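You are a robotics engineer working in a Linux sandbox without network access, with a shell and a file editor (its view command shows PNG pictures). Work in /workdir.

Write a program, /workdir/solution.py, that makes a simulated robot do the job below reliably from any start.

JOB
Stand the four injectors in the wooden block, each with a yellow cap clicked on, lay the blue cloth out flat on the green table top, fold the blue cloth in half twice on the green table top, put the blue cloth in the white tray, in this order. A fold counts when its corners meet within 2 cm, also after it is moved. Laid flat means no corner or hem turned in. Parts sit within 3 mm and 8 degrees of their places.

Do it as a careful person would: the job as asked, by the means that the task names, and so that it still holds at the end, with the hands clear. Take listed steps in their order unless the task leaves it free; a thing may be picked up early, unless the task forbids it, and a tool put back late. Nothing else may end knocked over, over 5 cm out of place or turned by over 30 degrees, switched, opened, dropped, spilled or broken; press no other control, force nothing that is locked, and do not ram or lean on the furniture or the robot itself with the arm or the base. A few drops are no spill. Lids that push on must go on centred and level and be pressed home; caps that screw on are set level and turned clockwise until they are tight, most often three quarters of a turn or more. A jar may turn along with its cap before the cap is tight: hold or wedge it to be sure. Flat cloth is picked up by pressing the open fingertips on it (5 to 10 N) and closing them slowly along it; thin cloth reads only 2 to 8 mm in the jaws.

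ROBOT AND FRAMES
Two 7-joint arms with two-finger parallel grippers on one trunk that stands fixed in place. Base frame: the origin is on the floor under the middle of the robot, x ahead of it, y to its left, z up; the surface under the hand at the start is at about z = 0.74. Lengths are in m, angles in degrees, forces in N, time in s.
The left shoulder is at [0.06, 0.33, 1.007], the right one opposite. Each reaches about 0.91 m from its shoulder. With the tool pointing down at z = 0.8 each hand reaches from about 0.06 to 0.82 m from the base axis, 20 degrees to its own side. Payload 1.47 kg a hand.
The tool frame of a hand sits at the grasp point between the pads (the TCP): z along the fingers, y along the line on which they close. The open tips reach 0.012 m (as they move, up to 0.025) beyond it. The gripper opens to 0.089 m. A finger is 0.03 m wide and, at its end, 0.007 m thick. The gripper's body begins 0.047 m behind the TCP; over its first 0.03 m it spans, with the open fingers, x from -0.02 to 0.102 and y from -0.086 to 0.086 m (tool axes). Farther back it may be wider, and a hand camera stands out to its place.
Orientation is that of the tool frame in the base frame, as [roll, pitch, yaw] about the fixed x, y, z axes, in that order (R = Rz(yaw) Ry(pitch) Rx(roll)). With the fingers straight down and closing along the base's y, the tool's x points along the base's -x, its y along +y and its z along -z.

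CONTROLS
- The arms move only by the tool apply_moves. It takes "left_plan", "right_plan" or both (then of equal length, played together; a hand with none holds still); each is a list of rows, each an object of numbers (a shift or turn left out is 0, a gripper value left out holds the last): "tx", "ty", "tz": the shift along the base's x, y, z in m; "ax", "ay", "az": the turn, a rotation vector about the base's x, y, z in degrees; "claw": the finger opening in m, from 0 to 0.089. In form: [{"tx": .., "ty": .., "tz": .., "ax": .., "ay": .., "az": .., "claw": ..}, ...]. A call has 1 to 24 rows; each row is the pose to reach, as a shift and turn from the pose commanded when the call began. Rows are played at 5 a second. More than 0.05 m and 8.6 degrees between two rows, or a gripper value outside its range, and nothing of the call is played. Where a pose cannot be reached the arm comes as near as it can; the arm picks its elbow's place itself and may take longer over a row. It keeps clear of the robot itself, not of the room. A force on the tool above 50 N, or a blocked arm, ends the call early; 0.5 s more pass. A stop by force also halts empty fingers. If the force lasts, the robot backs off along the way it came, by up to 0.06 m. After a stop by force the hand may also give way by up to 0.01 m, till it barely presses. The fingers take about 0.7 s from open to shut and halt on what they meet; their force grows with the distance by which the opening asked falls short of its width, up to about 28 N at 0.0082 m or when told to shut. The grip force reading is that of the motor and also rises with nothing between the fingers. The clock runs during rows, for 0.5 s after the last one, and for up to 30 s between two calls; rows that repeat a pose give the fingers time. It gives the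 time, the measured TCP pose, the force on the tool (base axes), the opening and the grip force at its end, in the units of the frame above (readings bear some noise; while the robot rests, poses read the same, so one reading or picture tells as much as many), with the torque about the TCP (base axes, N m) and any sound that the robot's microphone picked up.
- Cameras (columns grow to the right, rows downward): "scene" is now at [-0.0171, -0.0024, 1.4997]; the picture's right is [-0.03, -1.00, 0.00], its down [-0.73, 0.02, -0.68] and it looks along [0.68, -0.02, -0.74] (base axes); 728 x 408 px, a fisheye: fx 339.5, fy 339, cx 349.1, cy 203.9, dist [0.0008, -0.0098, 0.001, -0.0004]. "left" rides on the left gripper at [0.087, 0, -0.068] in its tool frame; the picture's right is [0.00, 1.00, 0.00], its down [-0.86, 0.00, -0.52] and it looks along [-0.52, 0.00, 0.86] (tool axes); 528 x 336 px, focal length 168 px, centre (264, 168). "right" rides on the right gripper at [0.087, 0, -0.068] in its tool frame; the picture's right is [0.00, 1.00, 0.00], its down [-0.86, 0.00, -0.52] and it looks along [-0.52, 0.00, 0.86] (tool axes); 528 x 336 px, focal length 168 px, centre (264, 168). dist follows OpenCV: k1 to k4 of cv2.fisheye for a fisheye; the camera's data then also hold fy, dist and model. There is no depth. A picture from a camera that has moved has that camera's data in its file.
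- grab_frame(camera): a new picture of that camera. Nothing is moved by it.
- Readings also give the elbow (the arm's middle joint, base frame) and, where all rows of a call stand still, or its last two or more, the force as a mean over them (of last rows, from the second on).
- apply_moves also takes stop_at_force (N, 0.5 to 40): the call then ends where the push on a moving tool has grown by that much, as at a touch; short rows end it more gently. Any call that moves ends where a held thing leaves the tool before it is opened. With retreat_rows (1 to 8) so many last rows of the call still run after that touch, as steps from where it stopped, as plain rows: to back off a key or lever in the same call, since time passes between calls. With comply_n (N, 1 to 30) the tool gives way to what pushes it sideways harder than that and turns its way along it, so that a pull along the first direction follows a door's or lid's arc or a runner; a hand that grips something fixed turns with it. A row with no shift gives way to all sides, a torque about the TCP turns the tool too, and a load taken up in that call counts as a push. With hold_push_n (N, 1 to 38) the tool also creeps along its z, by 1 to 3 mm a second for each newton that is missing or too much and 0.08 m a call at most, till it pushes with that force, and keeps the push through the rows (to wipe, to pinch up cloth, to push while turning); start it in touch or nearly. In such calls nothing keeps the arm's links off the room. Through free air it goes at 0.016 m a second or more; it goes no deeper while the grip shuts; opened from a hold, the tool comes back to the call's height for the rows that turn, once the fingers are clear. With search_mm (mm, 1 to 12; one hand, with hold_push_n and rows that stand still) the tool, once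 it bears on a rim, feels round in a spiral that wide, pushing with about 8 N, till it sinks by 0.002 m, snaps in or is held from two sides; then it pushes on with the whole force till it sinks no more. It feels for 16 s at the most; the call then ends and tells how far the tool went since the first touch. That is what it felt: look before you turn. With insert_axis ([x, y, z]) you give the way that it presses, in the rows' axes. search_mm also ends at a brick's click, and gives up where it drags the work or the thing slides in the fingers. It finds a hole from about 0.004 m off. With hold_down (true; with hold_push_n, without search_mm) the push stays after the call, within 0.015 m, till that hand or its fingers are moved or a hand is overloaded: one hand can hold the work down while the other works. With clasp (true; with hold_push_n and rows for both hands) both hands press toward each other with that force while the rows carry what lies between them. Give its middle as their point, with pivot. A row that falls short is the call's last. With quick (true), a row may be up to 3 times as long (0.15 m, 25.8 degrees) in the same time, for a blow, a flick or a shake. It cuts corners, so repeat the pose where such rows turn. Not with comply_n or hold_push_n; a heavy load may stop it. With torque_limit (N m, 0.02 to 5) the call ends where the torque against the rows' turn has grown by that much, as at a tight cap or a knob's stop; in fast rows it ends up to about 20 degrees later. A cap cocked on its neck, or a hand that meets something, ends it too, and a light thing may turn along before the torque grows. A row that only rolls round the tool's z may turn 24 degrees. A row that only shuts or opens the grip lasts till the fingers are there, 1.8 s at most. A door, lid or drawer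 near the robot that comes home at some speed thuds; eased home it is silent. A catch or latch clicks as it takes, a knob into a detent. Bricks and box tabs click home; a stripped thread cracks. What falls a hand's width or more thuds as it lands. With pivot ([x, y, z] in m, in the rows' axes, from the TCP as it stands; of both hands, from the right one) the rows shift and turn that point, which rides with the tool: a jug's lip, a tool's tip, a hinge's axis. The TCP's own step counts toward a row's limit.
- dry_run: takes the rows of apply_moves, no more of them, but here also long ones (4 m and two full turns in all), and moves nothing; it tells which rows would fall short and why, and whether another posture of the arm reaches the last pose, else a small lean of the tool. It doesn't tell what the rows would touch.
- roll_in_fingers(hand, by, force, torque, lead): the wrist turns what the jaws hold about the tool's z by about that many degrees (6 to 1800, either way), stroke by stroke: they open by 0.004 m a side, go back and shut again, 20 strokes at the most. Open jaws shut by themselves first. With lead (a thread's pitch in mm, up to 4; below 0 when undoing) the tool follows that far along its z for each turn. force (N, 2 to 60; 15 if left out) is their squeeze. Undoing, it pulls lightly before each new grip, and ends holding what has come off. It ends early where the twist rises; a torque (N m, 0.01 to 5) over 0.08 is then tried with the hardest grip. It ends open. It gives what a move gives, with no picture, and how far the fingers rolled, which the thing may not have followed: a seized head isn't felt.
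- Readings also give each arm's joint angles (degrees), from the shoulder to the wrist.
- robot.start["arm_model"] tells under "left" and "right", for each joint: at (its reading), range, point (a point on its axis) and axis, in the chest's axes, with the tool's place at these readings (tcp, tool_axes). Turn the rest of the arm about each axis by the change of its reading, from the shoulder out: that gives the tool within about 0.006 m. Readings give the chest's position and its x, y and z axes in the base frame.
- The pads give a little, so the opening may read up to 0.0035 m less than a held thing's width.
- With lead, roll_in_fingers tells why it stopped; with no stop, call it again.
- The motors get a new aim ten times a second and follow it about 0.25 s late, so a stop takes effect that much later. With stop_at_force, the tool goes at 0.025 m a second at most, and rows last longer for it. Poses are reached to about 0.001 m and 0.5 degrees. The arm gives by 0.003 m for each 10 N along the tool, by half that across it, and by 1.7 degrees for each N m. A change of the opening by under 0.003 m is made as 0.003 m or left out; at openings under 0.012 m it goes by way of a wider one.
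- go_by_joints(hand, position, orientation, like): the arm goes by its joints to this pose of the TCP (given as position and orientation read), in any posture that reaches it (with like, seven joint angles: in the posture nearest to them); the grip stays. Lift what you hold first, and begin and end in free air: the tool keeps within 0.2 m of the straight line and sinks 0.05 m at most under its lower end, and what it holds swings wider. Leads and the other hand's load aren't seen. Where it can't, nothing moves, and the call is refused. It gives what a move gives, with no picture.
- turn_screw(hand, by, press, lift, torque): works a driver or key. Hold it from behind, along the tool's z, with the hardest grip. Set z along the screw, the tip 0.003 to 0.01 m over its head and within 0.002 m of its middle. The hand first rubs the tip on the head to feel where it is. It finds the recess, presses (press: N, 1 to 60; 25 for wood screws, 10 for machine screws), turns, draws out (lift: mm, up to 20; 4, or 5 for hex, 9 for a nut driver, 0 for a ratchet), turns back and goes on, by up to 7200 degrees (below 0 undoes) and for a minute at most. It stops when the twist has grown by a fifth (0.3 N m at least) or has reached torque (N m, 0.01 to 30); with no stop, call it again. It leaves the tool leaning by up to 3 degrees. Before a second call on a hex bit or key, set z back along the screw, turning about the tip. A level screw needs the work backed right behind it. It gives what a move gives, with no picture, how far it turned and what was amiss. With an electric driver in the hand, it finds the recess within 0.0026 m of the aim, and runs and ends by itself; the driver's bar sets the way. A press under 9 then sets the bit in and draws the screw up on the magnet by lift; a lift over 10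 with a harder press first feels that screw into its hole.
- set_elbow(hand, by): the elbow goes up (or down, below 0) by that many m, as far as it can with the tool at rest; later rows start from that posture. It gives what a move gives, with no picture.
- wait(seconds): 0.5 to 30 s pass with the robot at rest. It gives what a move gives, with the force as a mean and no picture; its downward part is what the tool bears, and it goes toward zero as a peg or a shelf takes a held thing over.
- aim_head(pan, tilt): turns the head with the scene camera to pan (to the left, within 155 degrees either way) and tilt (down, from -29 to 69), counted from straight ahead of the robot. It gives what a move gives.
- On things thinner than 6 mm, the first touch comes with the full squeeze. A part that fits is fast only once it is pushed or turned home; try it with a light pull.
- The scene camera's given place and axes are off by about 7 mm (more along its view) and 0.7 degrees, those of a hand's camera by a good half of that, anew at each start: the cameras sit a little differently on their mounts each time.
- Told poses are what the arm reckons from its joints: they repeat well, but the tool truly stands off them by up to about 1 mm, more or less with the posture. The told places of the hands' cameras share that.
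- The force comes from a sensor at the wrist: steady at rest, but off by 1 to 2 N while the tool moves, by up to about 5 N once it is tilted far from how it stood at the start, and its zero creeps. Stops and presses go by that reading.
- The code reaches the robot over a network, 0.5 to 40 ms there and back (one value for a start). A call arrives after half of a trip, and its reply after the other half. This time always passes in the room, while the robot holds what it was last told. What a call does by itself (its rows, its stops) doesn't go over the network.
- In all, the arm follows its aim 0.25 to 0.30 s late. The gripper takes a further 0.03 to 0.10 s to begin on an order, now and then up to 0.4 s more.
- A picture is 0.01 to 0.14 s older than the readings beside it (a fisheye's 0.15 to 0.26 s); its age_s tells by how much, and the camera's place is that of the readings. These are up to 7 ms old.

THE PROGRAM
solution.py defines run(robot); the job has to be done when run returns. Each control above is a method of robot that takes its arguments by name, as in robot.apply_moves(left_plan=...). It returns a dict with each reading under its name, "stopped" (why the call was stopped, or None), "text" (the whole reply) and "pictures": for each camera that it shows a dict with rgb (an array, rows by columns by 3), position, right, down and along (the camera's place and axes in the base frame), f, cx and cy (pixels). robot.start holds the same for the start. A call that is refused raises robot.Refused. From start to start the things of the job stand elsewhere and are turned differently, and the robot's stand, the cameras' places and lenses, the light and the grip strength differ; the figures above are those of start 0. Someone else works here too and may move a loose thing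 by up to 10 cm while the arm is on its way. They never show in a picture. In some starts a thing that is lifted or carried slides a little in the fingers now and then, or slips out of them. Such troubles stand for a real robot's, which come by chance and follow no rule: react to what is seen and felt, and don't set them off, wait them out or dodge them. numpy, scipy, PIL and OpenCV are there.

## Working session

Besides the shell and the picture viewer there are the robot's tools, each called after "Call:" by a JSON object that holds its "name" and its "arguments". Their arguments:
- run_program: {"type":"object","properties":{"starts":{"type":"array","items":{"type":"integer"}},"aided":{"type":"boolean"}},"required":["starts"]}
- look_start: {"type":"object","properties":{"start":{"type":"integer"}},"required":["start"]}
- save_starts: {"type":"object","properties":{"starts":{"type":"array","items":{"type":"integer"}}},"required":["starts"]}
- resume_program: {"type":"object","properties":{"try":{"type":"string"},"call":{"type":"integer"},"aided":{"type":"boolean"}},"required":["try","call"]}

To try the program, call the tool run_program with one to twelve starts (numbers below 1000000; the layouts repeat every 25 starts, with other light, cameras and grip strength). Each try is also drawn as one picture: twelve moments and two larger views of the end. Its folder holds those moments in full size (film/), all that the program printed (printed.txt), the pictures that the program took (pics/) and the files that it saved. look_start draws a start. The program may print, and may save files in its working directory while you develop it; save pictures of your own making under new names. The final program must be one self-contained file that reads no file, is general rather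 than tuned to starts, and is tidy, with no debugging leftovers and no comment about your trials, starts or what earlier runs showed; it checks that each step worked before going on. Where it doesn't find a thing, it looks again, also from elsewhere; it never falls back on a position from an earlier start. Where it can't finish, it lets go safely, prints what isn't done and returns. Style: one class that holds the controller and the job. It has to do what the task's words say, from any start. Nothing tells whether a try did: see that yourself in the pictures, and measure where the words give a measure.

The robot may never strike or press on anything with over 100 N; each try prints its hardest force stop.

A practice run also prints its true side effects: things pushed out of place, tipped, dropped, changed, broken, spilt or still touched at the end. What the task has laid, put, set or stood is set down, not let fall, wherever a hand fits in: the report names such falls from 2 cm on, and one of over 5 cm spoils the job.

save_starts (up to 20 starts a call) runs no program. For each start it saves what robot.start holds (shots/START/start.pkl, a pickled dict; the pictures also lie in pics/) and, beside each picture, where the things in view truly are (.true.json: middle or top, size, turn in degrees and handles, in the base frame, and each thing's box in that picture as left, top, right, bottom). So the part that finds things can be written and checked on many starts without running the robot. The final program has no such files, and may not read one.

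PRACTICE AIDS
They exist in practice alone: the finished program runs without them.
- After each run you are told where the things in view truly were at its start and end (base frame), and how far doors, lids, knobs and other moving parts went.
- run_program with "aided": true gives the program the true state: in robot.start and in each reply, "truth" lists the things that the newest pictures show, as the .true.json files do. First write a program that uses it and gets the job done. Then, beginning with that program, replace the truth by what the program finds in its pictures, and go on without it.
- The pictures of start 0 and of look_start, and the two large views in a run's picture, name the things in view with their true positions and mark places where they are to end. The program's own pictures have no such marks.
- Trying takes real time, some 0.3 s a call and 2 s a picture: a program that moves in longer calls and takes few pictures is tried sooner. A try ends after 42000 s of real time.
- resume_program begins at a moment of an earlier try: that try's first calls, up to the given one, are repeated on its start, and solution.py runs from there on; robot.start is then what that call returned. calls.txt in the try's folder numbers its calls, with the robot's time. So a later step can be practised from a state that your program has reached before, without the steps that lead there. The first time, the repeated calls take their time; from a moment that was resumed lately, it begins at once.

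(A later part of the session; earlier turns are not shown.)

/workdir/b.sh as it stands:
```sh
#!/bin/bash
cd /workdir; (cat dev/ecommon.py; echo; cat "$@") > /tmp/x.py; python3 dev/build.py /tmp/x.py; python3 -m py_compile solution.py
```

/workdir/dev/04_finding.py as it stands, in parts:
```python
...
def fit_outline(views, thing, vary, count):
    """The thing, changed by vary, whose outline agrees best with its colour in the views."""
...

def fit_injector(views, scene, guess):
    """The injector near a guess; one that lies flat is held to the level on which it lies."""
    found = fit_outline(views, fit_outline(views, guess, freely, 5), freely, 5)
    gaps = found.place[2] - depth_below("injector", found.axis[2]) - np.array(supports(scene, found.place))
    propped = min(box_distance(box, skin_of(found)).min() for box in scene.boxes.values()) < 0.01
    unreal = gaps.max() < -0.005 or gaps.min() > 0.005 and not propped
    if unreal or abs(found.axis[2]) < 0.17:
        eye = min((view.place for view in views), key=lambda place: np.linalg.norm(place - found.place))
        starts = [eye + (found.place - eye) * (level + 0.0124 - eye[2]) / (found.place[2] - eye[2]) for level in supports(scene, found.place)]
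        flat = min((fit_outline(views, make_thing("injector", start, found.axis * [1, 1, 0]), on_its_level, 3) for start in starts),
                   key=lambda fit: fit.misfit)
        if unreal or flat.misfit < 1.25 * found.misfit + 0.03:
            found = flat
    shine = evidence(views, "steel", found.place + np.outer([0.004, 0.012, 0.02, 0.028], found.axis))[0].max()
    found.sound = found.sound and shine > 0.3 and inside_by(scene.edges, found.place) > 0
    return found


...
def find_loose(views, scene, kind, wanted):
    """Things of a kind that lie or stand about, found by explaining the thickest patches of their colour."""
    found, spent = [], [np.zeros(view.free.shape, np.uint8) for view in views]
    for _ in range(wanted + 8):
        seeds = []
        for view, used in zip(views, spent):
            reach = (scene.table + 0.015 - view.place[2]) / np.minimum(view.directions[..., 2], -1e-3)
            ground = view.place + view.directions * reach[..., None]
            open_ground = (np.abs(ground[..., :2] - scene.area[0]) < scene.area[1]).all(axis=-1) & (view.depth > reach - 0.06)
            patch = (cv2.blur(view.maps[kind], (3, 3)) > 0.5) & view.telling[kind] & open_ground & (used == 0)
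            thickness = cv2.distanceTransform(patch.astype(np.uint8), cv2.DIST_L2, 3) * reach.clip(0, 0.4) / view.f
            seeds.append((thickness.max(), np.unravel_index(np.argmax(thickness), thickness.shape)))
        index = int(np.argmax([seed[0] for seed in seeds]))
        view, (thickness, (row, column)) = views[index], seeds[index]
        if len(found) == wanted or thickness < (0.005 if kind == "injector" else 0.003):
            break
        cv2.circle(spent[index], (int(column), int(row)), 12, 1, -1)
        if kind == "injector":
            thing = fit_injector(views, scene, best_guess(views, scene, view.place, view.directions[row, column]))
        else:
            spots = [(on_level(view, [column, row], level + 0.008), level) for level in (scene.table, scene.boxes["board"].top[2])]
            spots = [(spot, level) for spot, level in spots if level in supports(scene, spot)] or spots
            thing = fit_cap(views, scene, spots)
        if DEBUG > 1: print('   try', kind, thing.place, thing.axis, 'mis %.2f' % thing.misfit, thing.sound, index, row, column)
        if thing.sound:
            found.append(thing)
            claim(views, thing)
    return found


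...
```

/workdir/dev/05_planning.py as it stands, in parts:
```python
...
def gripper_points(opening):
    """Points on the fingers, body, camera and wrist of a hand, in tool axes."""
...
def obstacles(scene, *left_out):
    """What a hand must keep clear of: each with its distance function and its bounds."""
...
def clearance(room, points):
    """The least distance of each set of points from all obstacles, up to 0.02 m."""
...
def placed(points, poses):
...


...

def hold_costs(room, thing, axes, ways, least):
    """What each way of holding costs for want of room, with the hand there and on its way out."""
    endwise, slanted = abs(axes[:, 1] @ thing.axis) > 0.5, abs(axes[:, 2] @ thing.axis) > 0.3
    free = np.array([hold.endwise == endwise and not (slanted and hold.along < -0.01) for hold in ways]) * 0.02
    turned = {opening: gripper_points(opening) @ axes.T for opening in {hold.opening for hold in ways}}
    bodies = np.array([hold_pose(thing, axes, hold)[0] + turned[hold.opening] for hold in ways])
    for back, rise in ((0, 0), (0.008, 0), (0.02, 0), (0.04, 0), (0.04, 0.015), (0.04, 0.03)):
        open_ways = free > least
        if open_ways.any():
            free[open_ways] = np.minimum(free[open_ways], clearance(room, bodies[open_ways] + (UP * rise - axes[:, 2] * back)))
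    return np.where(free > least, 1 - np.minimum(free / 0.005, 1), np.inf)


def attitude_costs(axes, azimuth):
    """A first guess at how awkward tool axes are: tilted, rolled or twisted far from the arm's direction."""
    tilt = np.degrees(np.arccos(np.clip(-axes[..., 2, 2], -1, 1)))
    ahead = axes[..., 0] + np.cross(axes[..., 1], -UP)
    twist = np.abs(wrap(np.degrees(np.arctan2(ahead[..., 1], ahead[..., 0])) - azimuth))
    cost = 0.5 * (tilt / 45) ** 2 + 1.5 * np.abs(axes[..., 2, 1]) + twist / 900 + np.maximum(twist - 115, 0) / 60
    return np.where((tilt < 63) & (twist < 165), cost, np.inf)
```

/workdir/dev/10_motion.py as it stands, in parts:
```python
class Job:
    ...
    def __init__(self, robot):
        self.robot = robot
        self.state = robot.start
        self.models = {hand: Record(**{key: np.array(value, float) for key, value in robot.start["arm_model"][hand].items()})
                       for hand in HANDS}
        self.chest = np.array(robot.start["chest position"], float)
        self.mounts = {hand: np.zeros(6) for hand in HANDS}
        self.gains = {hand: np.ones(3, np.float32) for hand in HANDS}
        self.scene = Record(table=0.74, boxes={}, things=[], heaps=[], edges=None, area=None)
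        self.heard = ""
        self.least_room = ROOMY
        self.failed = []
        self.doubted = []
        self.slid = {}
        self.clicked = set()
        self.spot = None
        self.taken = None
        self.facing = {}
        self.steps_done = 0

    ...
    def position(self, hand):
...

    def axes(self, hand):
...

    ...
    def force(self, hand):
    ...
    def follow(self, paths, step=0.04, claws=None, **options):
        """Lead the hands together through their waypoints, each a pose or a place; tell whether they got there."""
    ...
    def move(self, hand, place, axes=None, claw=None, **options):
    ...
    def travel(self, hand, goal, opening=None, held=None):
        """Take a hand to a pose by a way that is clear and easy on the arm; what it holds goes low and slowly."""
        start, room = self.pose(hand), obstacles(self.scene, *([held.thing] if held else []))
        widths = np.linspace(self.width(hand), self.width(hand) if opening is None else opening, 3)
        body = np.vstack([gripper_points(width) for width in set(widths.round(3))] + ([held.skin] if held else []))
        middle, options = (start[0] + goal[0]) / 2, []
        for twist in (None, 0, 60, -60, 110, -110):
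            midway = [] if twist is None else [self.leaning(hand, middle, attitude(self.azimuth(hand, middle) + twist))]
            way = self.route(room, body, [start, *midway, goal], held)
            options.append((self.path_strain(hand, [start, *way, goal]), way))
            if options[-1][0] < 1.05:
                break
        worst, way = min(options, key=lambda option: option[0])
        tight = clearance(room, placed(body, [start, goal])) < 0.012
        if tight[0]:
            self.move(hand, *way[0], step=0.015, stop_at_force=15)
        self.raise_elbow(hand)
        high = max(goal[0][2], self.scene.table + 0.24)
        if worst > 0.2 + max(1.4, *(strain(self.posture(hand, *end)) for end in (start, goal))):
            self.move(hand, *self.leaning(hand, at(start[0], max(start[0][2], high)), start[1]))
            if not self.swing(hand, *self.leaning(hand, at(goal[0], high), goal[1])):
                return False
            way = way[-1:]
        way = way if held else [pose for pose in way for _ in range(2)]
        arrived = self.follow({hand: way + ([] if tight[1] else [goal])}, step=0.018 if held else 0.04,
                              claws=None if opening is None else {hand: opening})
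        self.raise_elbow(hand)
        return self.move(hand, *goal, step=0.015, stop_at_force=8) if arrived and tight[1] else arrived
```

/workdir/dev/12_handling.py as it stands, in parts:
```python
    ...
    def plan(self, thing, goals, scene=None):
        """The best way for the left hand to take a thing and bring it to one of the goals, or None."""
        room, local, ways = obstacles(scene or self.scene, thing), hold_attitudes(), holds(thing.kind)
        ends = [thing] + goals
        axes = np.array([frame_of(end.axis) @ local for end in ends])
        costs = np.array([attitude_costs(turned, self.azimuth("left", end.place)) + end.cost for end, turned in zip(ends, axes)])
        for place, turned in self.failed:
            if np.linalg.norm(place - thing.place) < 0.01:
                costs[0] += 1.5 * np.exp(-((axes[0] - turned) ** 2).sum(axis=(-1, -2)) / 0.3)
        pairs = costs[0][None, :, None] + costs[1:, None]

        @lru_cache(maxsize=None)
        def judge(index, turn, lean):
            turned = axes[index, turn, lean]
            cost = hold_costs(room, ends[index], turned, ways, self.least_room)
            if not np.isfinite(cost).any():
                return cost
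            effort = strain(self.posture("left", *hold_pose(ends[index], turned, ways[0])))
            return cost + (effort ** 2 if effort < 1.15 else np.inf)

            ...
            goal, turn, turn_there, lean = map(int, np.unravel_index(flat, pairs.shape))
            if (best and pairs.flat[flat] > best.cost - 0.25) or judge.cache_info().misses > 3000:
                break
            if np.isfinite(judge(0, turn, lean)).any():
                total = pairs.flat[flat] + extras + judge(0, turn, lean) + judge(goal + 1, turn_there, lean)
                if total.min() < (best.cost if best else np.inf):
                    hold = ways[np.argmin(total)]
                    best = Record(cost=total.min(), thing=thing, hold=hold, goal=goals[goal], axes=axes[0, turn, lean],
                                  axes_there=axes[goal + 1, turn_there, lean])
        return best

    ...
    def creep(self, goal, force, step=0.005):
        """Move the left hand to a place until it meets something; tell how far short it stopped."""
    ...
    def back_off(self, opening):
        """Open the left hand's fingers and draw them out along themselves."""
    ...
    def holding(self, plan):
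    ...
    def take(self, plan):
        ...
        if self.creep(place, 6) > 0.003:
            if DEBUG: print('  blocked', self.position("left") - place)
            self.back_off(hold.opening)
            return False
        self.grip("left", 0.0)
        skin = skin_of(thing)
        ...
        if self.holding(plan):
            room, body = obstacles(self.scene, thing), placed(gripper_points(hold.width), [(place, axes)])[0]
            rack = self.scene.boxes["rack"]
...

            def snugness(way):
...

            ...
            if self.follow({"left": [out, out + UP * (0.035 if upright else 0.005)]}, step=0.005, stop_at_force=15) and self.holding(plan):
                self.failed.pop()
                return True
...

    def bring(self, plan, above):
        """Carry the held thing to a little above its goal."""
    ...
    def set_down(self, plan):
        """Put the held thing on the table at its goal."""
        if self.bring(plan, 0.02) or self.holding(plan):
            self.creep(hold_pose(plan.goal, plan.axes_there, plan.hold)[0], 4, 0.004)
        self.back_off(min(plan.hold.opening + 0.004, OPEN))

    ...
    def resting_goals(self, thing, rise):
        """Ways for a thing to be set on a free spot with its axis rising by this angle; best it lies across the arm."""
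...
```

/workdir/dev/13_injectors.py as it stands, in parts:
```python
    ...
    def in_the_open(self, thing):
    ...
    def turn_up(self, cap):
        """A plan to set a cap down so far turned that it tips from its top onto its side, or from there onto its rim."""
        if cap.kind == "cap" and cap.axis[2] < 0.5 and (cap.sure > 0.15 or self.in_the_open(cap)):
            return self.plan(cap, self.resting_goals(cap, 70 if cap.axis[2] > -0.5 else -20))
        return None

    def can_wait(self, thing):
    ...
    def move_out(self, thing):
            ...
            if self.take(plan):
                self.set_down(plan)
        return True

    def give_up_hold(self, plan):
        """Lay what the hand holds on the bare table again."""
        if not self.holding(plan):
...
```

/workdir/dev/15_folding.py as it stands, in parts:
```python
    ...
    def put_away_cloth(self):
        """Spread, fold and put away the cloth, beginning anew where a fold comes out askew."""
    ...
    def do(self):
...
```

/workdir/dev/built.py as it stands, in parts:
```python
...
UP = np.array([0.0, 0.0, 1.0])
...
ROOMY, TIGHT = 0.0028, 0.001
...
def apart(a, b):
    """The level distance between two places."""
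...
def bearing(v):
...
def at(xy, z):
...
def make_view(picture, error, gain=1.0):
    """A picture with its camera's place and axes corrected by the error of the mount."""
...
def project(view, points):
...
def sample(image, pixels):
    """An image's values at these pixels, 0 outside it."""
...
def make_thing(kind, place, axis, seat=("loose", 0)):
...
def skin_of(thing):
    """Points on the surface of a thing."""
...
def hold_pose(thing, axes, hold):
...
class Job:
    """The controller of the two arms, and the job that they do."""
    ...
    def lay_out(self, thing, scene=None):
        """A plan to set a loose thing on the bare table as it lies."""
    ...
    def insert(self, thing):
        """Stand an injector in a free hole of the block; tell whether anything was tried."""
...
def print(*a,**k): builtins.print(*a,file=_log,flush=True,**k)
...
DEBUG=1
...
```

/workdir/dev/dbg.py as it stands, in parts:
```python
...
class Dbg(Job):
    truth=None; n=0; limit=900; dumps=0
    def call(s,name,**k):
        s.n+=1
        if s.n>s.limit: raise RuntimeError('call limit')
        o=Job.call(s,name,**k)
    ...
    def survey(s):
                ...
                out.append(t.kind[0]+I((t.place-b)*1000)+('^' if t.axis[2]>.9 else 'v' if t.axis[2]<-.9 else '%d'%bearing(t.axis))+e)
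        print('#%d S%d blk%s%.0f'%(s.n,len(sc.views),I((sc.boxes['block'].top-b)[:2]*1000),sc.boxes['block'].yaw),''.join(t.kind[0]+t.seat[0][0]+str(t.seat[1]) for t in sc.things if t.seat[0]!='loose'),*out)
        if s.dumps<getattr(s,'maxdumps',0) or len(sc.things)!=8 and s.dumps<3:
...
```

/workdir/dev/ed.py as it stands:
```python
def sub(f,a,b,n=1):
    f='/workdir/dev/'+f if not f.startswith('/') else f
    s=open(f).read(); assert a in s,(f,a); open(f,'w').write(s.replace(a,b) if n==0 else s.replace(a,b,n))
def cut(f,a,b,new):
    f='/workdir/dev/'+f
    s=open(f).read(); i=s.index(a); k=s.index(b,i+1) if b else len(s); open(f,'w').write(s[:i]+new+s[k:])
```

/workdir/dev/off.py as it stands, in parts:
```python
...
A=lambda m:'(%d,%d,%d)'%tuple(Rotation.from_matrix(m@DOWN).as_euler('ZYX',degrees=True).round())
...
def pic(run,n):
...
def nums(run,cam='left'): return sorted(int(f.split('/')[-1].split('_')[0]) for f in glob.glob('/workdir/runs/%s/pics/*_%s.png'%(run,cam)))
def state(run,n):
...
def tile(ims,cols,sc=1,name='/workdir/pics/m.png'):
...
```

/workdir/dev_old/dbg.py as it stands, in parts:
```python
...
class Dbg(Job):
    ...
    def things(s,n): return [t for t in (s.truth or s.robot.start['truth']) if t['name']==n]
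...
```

```bash
cd /workdir && python3 - <<'EOF'
import sys; sys.path.insert(0,'dev')
from ed import *
sub('04_finding.py','''def fit_injector(views, scene, guess):
    """The injector near a guess; one that lies flat is held to the level on which it lies."""
    found = fit_outline(views, fit_outline(views, guess, freely, 5), freely, 5)
''','''def sheen(views, injector):
    """How much brighter an injector's steel body looks than its dark nut; below 0 it is fitted end for end."""
    points, total, count = injector.place + np.outer([0.007, 0.014, 0.021, -0.009, -0.016, -0.023], injector.axis), 0.0, 0.05
    for view in views:
        pixels = project(view, points)
        seen = sample(view.free, pixels) * (sample(view.depth, pixels) > np.linalg.norm(points - view.place, axis=1) - 0.005)
        total, count = total + seen * np.log((sample(cv2.blur(view.light, (5, 5)), pixels) + 10) / 120), count + seen
    return total[:3].sum() / count[:3].sum() - total[3:].sum() / count[3:].sum()


def fit_injector(views, scene, guess):
    """The injector near a guess, either way round; one that lies flat is held to the level on which it lies."""
    rough = fit_outline(views, guess, freely, 5)
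    fits = [fit_outline(views, make_thing("injector", rough.place, axis), freely, 5) for axis in (rough.axis, -rough.axis) if axis[2] > -0.8]
    found = min(fits, key=lambda fit: fit.misfit - 0.1 * sheen(views, fit))
''')
sub('04_finding.py','''        if thing.sound:
            found.append(thing)''','''        if thing.sound and (np.abs(thing.place[:2] - scene.area[0]) < scene.area[1]).all():
            found.append(thing)''')
sub('05_planning.py','''def hold_costs(room, thing, axes, ways, least):
    """What each way of holding costs for want of room, with the hand there and on its way out."""''','''def hold_costs(room, thing, axes, ways, least, shifts):
    """What each way of holding costs for want of room, with the hand there, on its way out and at further shifts."""''')
sub('05_planning.py','''    for back, rise in ((0, 0), (0.008, 0), (0.02, 0), (0.04, 0), (0.04, 0.015), (0.04, 0.03)):
''','''    backs = [UP * rise - axes[:, 2] * back for back, rise in ((0, 0), (0.008, 0), (0.02, 0), (0.04, 0), (0.04, 0.015), (0.04, 0.03))]
    for shift in (*backs, *shifts):
''')
sub('05_planning.py','bodies[open_ways] + (UP * rise - axes[:, 2] * back)','bodies[open_ways] + shift')
sub('05_planning.py','''def attitude_costs(''','''def exit_shifts(slide):
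    """The shifts along a slide and the rise that follows it."""
    return np.vstack([np.outer((0.35, 0.7, 1), slide), slide + np.outer(np.arange(0.01, 0.055, 0.01), UP)])


def exits(scene, thing, least):
    """The slides, shortest first, after which a thing can rise without catching under the rack; where room is tight, the best there is."""
    if thing.kind == "injector" and thing.axis[2] > 0.95:
        return [UP * 0.05]
    rack, room, skin = scene.boxes["rack"], obstacles(scene, *scene.things), skin_of(thing)
    away = rack.turn[:, 0] * np.sign((thing.place - rack.top) @ rack.turn[:, 0])
    along = [thing.axis * np.sign(thing.axis @ away + 1e-9)] if thing.kind == "injector" else []
    slides = [UP * 0.02] + [way * length + UP * rise for length in (0.02, 0.035, 0.05, 0.07) for way in (away, *along) for rise in (0.006, 0.0016)]
    gaps = [clearance(room, skin + exit_shifts(slide)[:, None]).min() for slide in slides]
    needed = min(clearance(room, skin) - 0.001, -0.001, max(gaps) if least < ROOMY else 0)
    return [slide for slide, gap in zip(slides, gaps) if gap >= needed]


def attitude_costs(''')
sub('12_handling.py','''        ends = [thing] + goals
''','''        ends, slides = [thing] + goals, exits(scene or self.scene, thing, self.least_room)
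        if not slides:
            return None
        drawn_out = exit_shifts(slides[0])[[1, 2, 4]] if np.hypot(*slides[0][:2]) > 0.025 else ()
''')
sub('12_handling.py','ways, self.least_room)','ways, self.least_room, () if index else drawn_out)')
sub('12_handling.py','axes_there=axes[goal + 1, turn_there, lean])','axes_there=axes[goal + 1, turn_there, lean], slides=slides)')
cut('12_handling.py','''            room, body = obstacles(self.scene, thing), placed''','''                self.failed.pop()''','''            room, points = obstacles(self.scene, thing), np.vstack([skin, placed(gripper_points(hold.width), [(place, axes)])[0]])
            slide = max(plan.slides, key=lambda slide: min(clearance(room, points + exit_shifts(slide)[:, None]).min(), 0.002)
                        - 0.03 * np.hypot(*slide[:2]))
            if DEBUG and slide[:2].any(): print('  slide out', slide)
            if self.follow({"left": [place + slide, place + slide + UP * 0.005]}, step=0.005, stop_at_force=10) and self.holding(plan):
''')
sub('10_motion.py','''        if tight[0]:
            self.move(hand, *way[0], step=0.015, stop_at_force=15)
''','''        if tight[0]:
            self.move(hand, *way[0], step=0.015, stop_at_force=4.5 if held else 15)
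            if held and self.state["stopped"]:
                if DEBUG: print('  caught', self.state["stopped"], self.force(hand))
                return False
''')
EOF
grep -h -o 'stopped in row.*' runs/*/log.txt | sed 's/[0-9.-]\+/N/g' | cut -c1-150 | sort | uniq -c | sort -rn | head
```

```text
     21 stopped in row N (left hand): the held thing left the tool; the commanded pose is now the measured one
     18 stopped in row N (left hand): it sank and bears again, or is held from two sides; the commanded pose is now the measured one
     17 stopped in row N (right hand): the held thing left the tool; the commanded pose is now the measured one
     11 stopped in row N (left hand): the force on the tool changed by as much as was asked; the commanded pose now lies on the row's line, as far along as th
      9 stopped in row N (right hand): the force on the tool changed by as much as was asked; the commanded pose now lies on the row's line, as far along as t
      7 stopped in row N (left hand): the force on the tool passed its limit at N N (the readings are from after the stop); the commanded pose is now the meas
      3 stopped in row N (left hand): the arm was blocked (hand on the other arm); the commanded pose is now the measured one
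      2 stopped in row N (right hand): the force on the tool passed its limit at N N (the readings are from after the stop); the commanded pose is now the mea
      2 stopped in row N (right hand): the force on the tool passed its limit at N N (the readings are from after the stop) (hand on the other arm); the comma
      1 stopped in row N (left hand): the force on the tool passed its limit at N N (the readings are from after the stop) (hand on the other arm); the comman
```

```bash
cd /workdir && python3 - <<'EOF'
import sys; sys.path.insert(0,'dev')
from ed import *
sub('10_motion.py','''self.force(hand))
                return False''','''self.force(hand))
                self.move(hand, *start, step=0.015)
                return False''')
cut('12_handling.py','''        """Put the held thing on the table at its goal."""''','''        self.back_off(min(plan.hold''','''        """Put the held thing on the table at its goal, or straight below if it does not get there."""
        place = hold_pose(plan.goal, plan.axes_there, plan.hold)[0]
        if not self.bring(plan, 0.02):
            place = at(self.position("left"), place[2])
        if self.holding(plan):
            self.creep(place, 4, 0.004)
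''')
sub('13_injectors.py','''        if cap.kind == "cap" and cap.axis[2] < 0.5 and (cap.sure > 0.15 or self.in_the_open(cap)):
            return self.plan(cap, self.resting_goals(cap, 70 if cap.axis[2] > -0.5 else -20))
        return None
''','''        if cap.kind != "cap" or cap.axis[2] > 0.5 or cap.sure < 0.15 and not self.in_the_open(cap):
            return None
        for goal in self.tipped:
            if cap.sure < 0.25 and apart(goal.place, cap.place) < 0.03 and goal.axis @ cap.axis < 0:
                cap.axis = -cap.axis
        return self.plan(cap, self.resting_goals(cap, 70 if cap.axis[2] > -0.5 else -20))
''')
sub('13_injectors.py','''                self.set_down(plan)
        return True
''','''                self.set_down(plan)
                if -0.5 < plan.goal.axis[2] < -0.1:
                    self.tipped.append(plan.goal)
        return True
''')
sub('10_motion.py','''        self.doubted = []
''','''        self.doubted = []
        self.tipped = []
''')
EOF
cat > /tmp/t.py <<'EOF'
exec(open('/workdir/dev/off.py').read())
ims=[]
for s in (200,203,208,213):
    run='109_start%d'%s
    l=[x for x in open('/workdir/runs/'+run+'/log.txt') if 'CLOTH' in x][-1]; j=state(run,int(l.split()[0][1:])); print(l[:40])
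    v=make_view(pic(run,nums(run)[-2]),j.mounts['left'],j.gains['left']); ims.append(v.rgb[:260,80:450]*1.2)
tile(ims,4)
EOF
python3 /tmp/t.py
```

```text
#366 804s CLOTH 0.262 0.25 0.77 S9 (173,
#341 748s CLOTH 0.272 0.26 0.767 S16 (16
#319 673s CLOTH 0.277 0.26 0.776 S37 (13
#527 1156s CLOTH 0.271 0.26 0.767 S24 (1
```

View /workdir/pics/m.png

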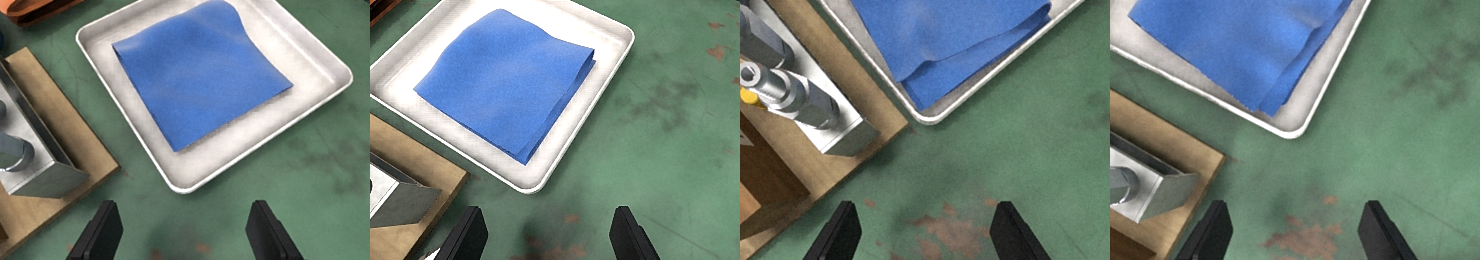

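```bash
cd /workdir && python3 - <<'EOF'
import sys; sys.path.insert(0,'dev')
from ed import *
sub('dbg.py',"if s.n>s.limit: raise","if s.n>s.limit or time.time()>s.until: raise")
sub('dbg.py',"truth=None; n=0;","truth=None; until=1e99; n=0;")
sub('dbg.py',"blk%s%.0f'%(s.n,len(sc.views),I((sc.boxes['block'].top-b)[:2]*1000),sc.boxes['block'].yaw)","blk%s%.0fm%.0f'%(s.n,len(sc.views),I((sc.boxes['block'].top-b)[:2]*1000),sc.boxes['block'].yaw,100*getattr(sc.boxes['block'],'match',0))")
sub('dbg.py',"    seen={}\n","""    def put_away_cloth(s):
        print('#%d INJ DONE %.0fs cpu %.0f real %.0f'%(s.n,s.state['clock'],time.process_time(),time.time()-T0)); Job.put_away_cloth(s)
    seen={}
""")
sub('dbg.py',"DEBUG=1\n","DEBUG=1; T0=time.time()\n")
EOF
cat > dev/e44.py <<'EOF'
def run(robot):
    j=Dbg(robot); j.limit=2500; j.until=T0+5700
    try:
        j.do(); print('DONE',j.n,j.state['clock'],time.time()-T0)
    except Exception:
        print('Error at end')
EOF
./b.sh dev/e44.py; cat > /tmp/t.py <<'EOF'
exec(open('/workdir/dev/off.py').read())
for run,n in (('029_start64',80),('029_start64',408),('029_start60',349),('029_start62',74),('029_start62',402),('029_start53',74)):
    j=state(run,n); b=j.scene.boxes['board'].top
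    for t in j.things('injector','loose')+j.things('cap','loose'):
        e=exits(j.scene,t,ROOMY)
        if t.kind=='cap' and e and not e[0][:2].any(): continue
        j.least_room=ROOMY; t0=time.time(); j.free_spot=lambda t:b+[0,-0.3,0]; p=j.lay_out(t)
        print(run[-2:],n,t.kind[0],((t.place-b)*1000).round(),round(bearing(t.axis)),len(e),e[:1],p and (round(p.cost,1),A(p.axes),p.hold.along),'%.1fs'%(time.time()-t0))
EOF
python3 /tmp/t.py
```

```text
64 80 i [62. -0. 12.] 122 0 [] None 0.0s
64 80 i [55. 62. 12.] -27 0 [] None 0.0s
64 80 i [-80. 115.   0.] -1 17 [array([0.  , 0.  , 0.02])] None 0.4s
64 80 c [109. -23.   7.] 0 6 [array([0.02 , 0.   , 0.006])] None 0.9s
64 408 i [62. -1. 12.] 122 14 [array([-0.02 , -0.   ,  0.006])] None 0.5s
64 408 i [65. 56. 12.] 151 8 [array([-0.035, -0.   ,  0.006])] (np.float64(3.8), '(-29,0,-15)', 0.033) 1.6s
64 408 i [-82. 113.   0.] 1 17 [array([0.  , 0.  , 0.02])] None 0.4s
64 408 c [109. -23.   8.] 11 6 [array([0.02 , 0.   , 0.006])] None 0.7s
60 349 i [51.  5. 12.] -111 15 [array([0.  , 0.  , 0.02])] (np.float64(3.8), '(-111,30,0)', 0.033) 1.5s
60 349 i [ -91. -115.    0.] -8 17 [array([0.  , 0.  , 0.02])] (np.float64(1.7), '(-98,30,-4)', 0.0075) 0.6s
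62 74 i [ 52. -61.  33.] 158 6 [array([-0.027,  0.011,  0.025])] (np.float64(1.4), '(-19,23,-14)', 0.019) 0.4s
62 74 i [51. 72. 12.] 109 1 [array([0.  , 0.  , 0.02])] None 0.6s
62 74 i [31. 21. 12.] 89 9 [array([0.  , 0.  , 0.02])] None 0.6s
62 402 i [51. 72. 12.] 109 9 [array([0.  , 0.  , 0.02])] None 0.5s
62 402 i [ 57. -57.  12.] 148 8 [array([-0.035, -0.   ,  0.006])] (np.float64(2.3), '(-32,0,15)', 0.019) 0.5s
62 402 i [32. 22. 12.] 89 15 [array([0.  , 0.  , 0.02])] (np.float64(1.5), '(89,10,0)', -0.02) 1.0s
53 74 i [ 96. 107.  32.] -88 1 [array([0.  , 0.  , 0.05])] (np.float64(2.1), '(70,48,10)', 0.019) 0.8s
53 74 i [  48. -136.    0.] -25 14 [array([0.  , 0.  , 0.02])] (np.float64(0.5), '(-25,10,0)', 0.019) 0.1s
53 74 i [-77.  26.  12.] -94 17 [array([0.  , 0.  , 0.02])] (np.float64(1.7), '(-4,15,4)', 0.0075) 1.7s
```

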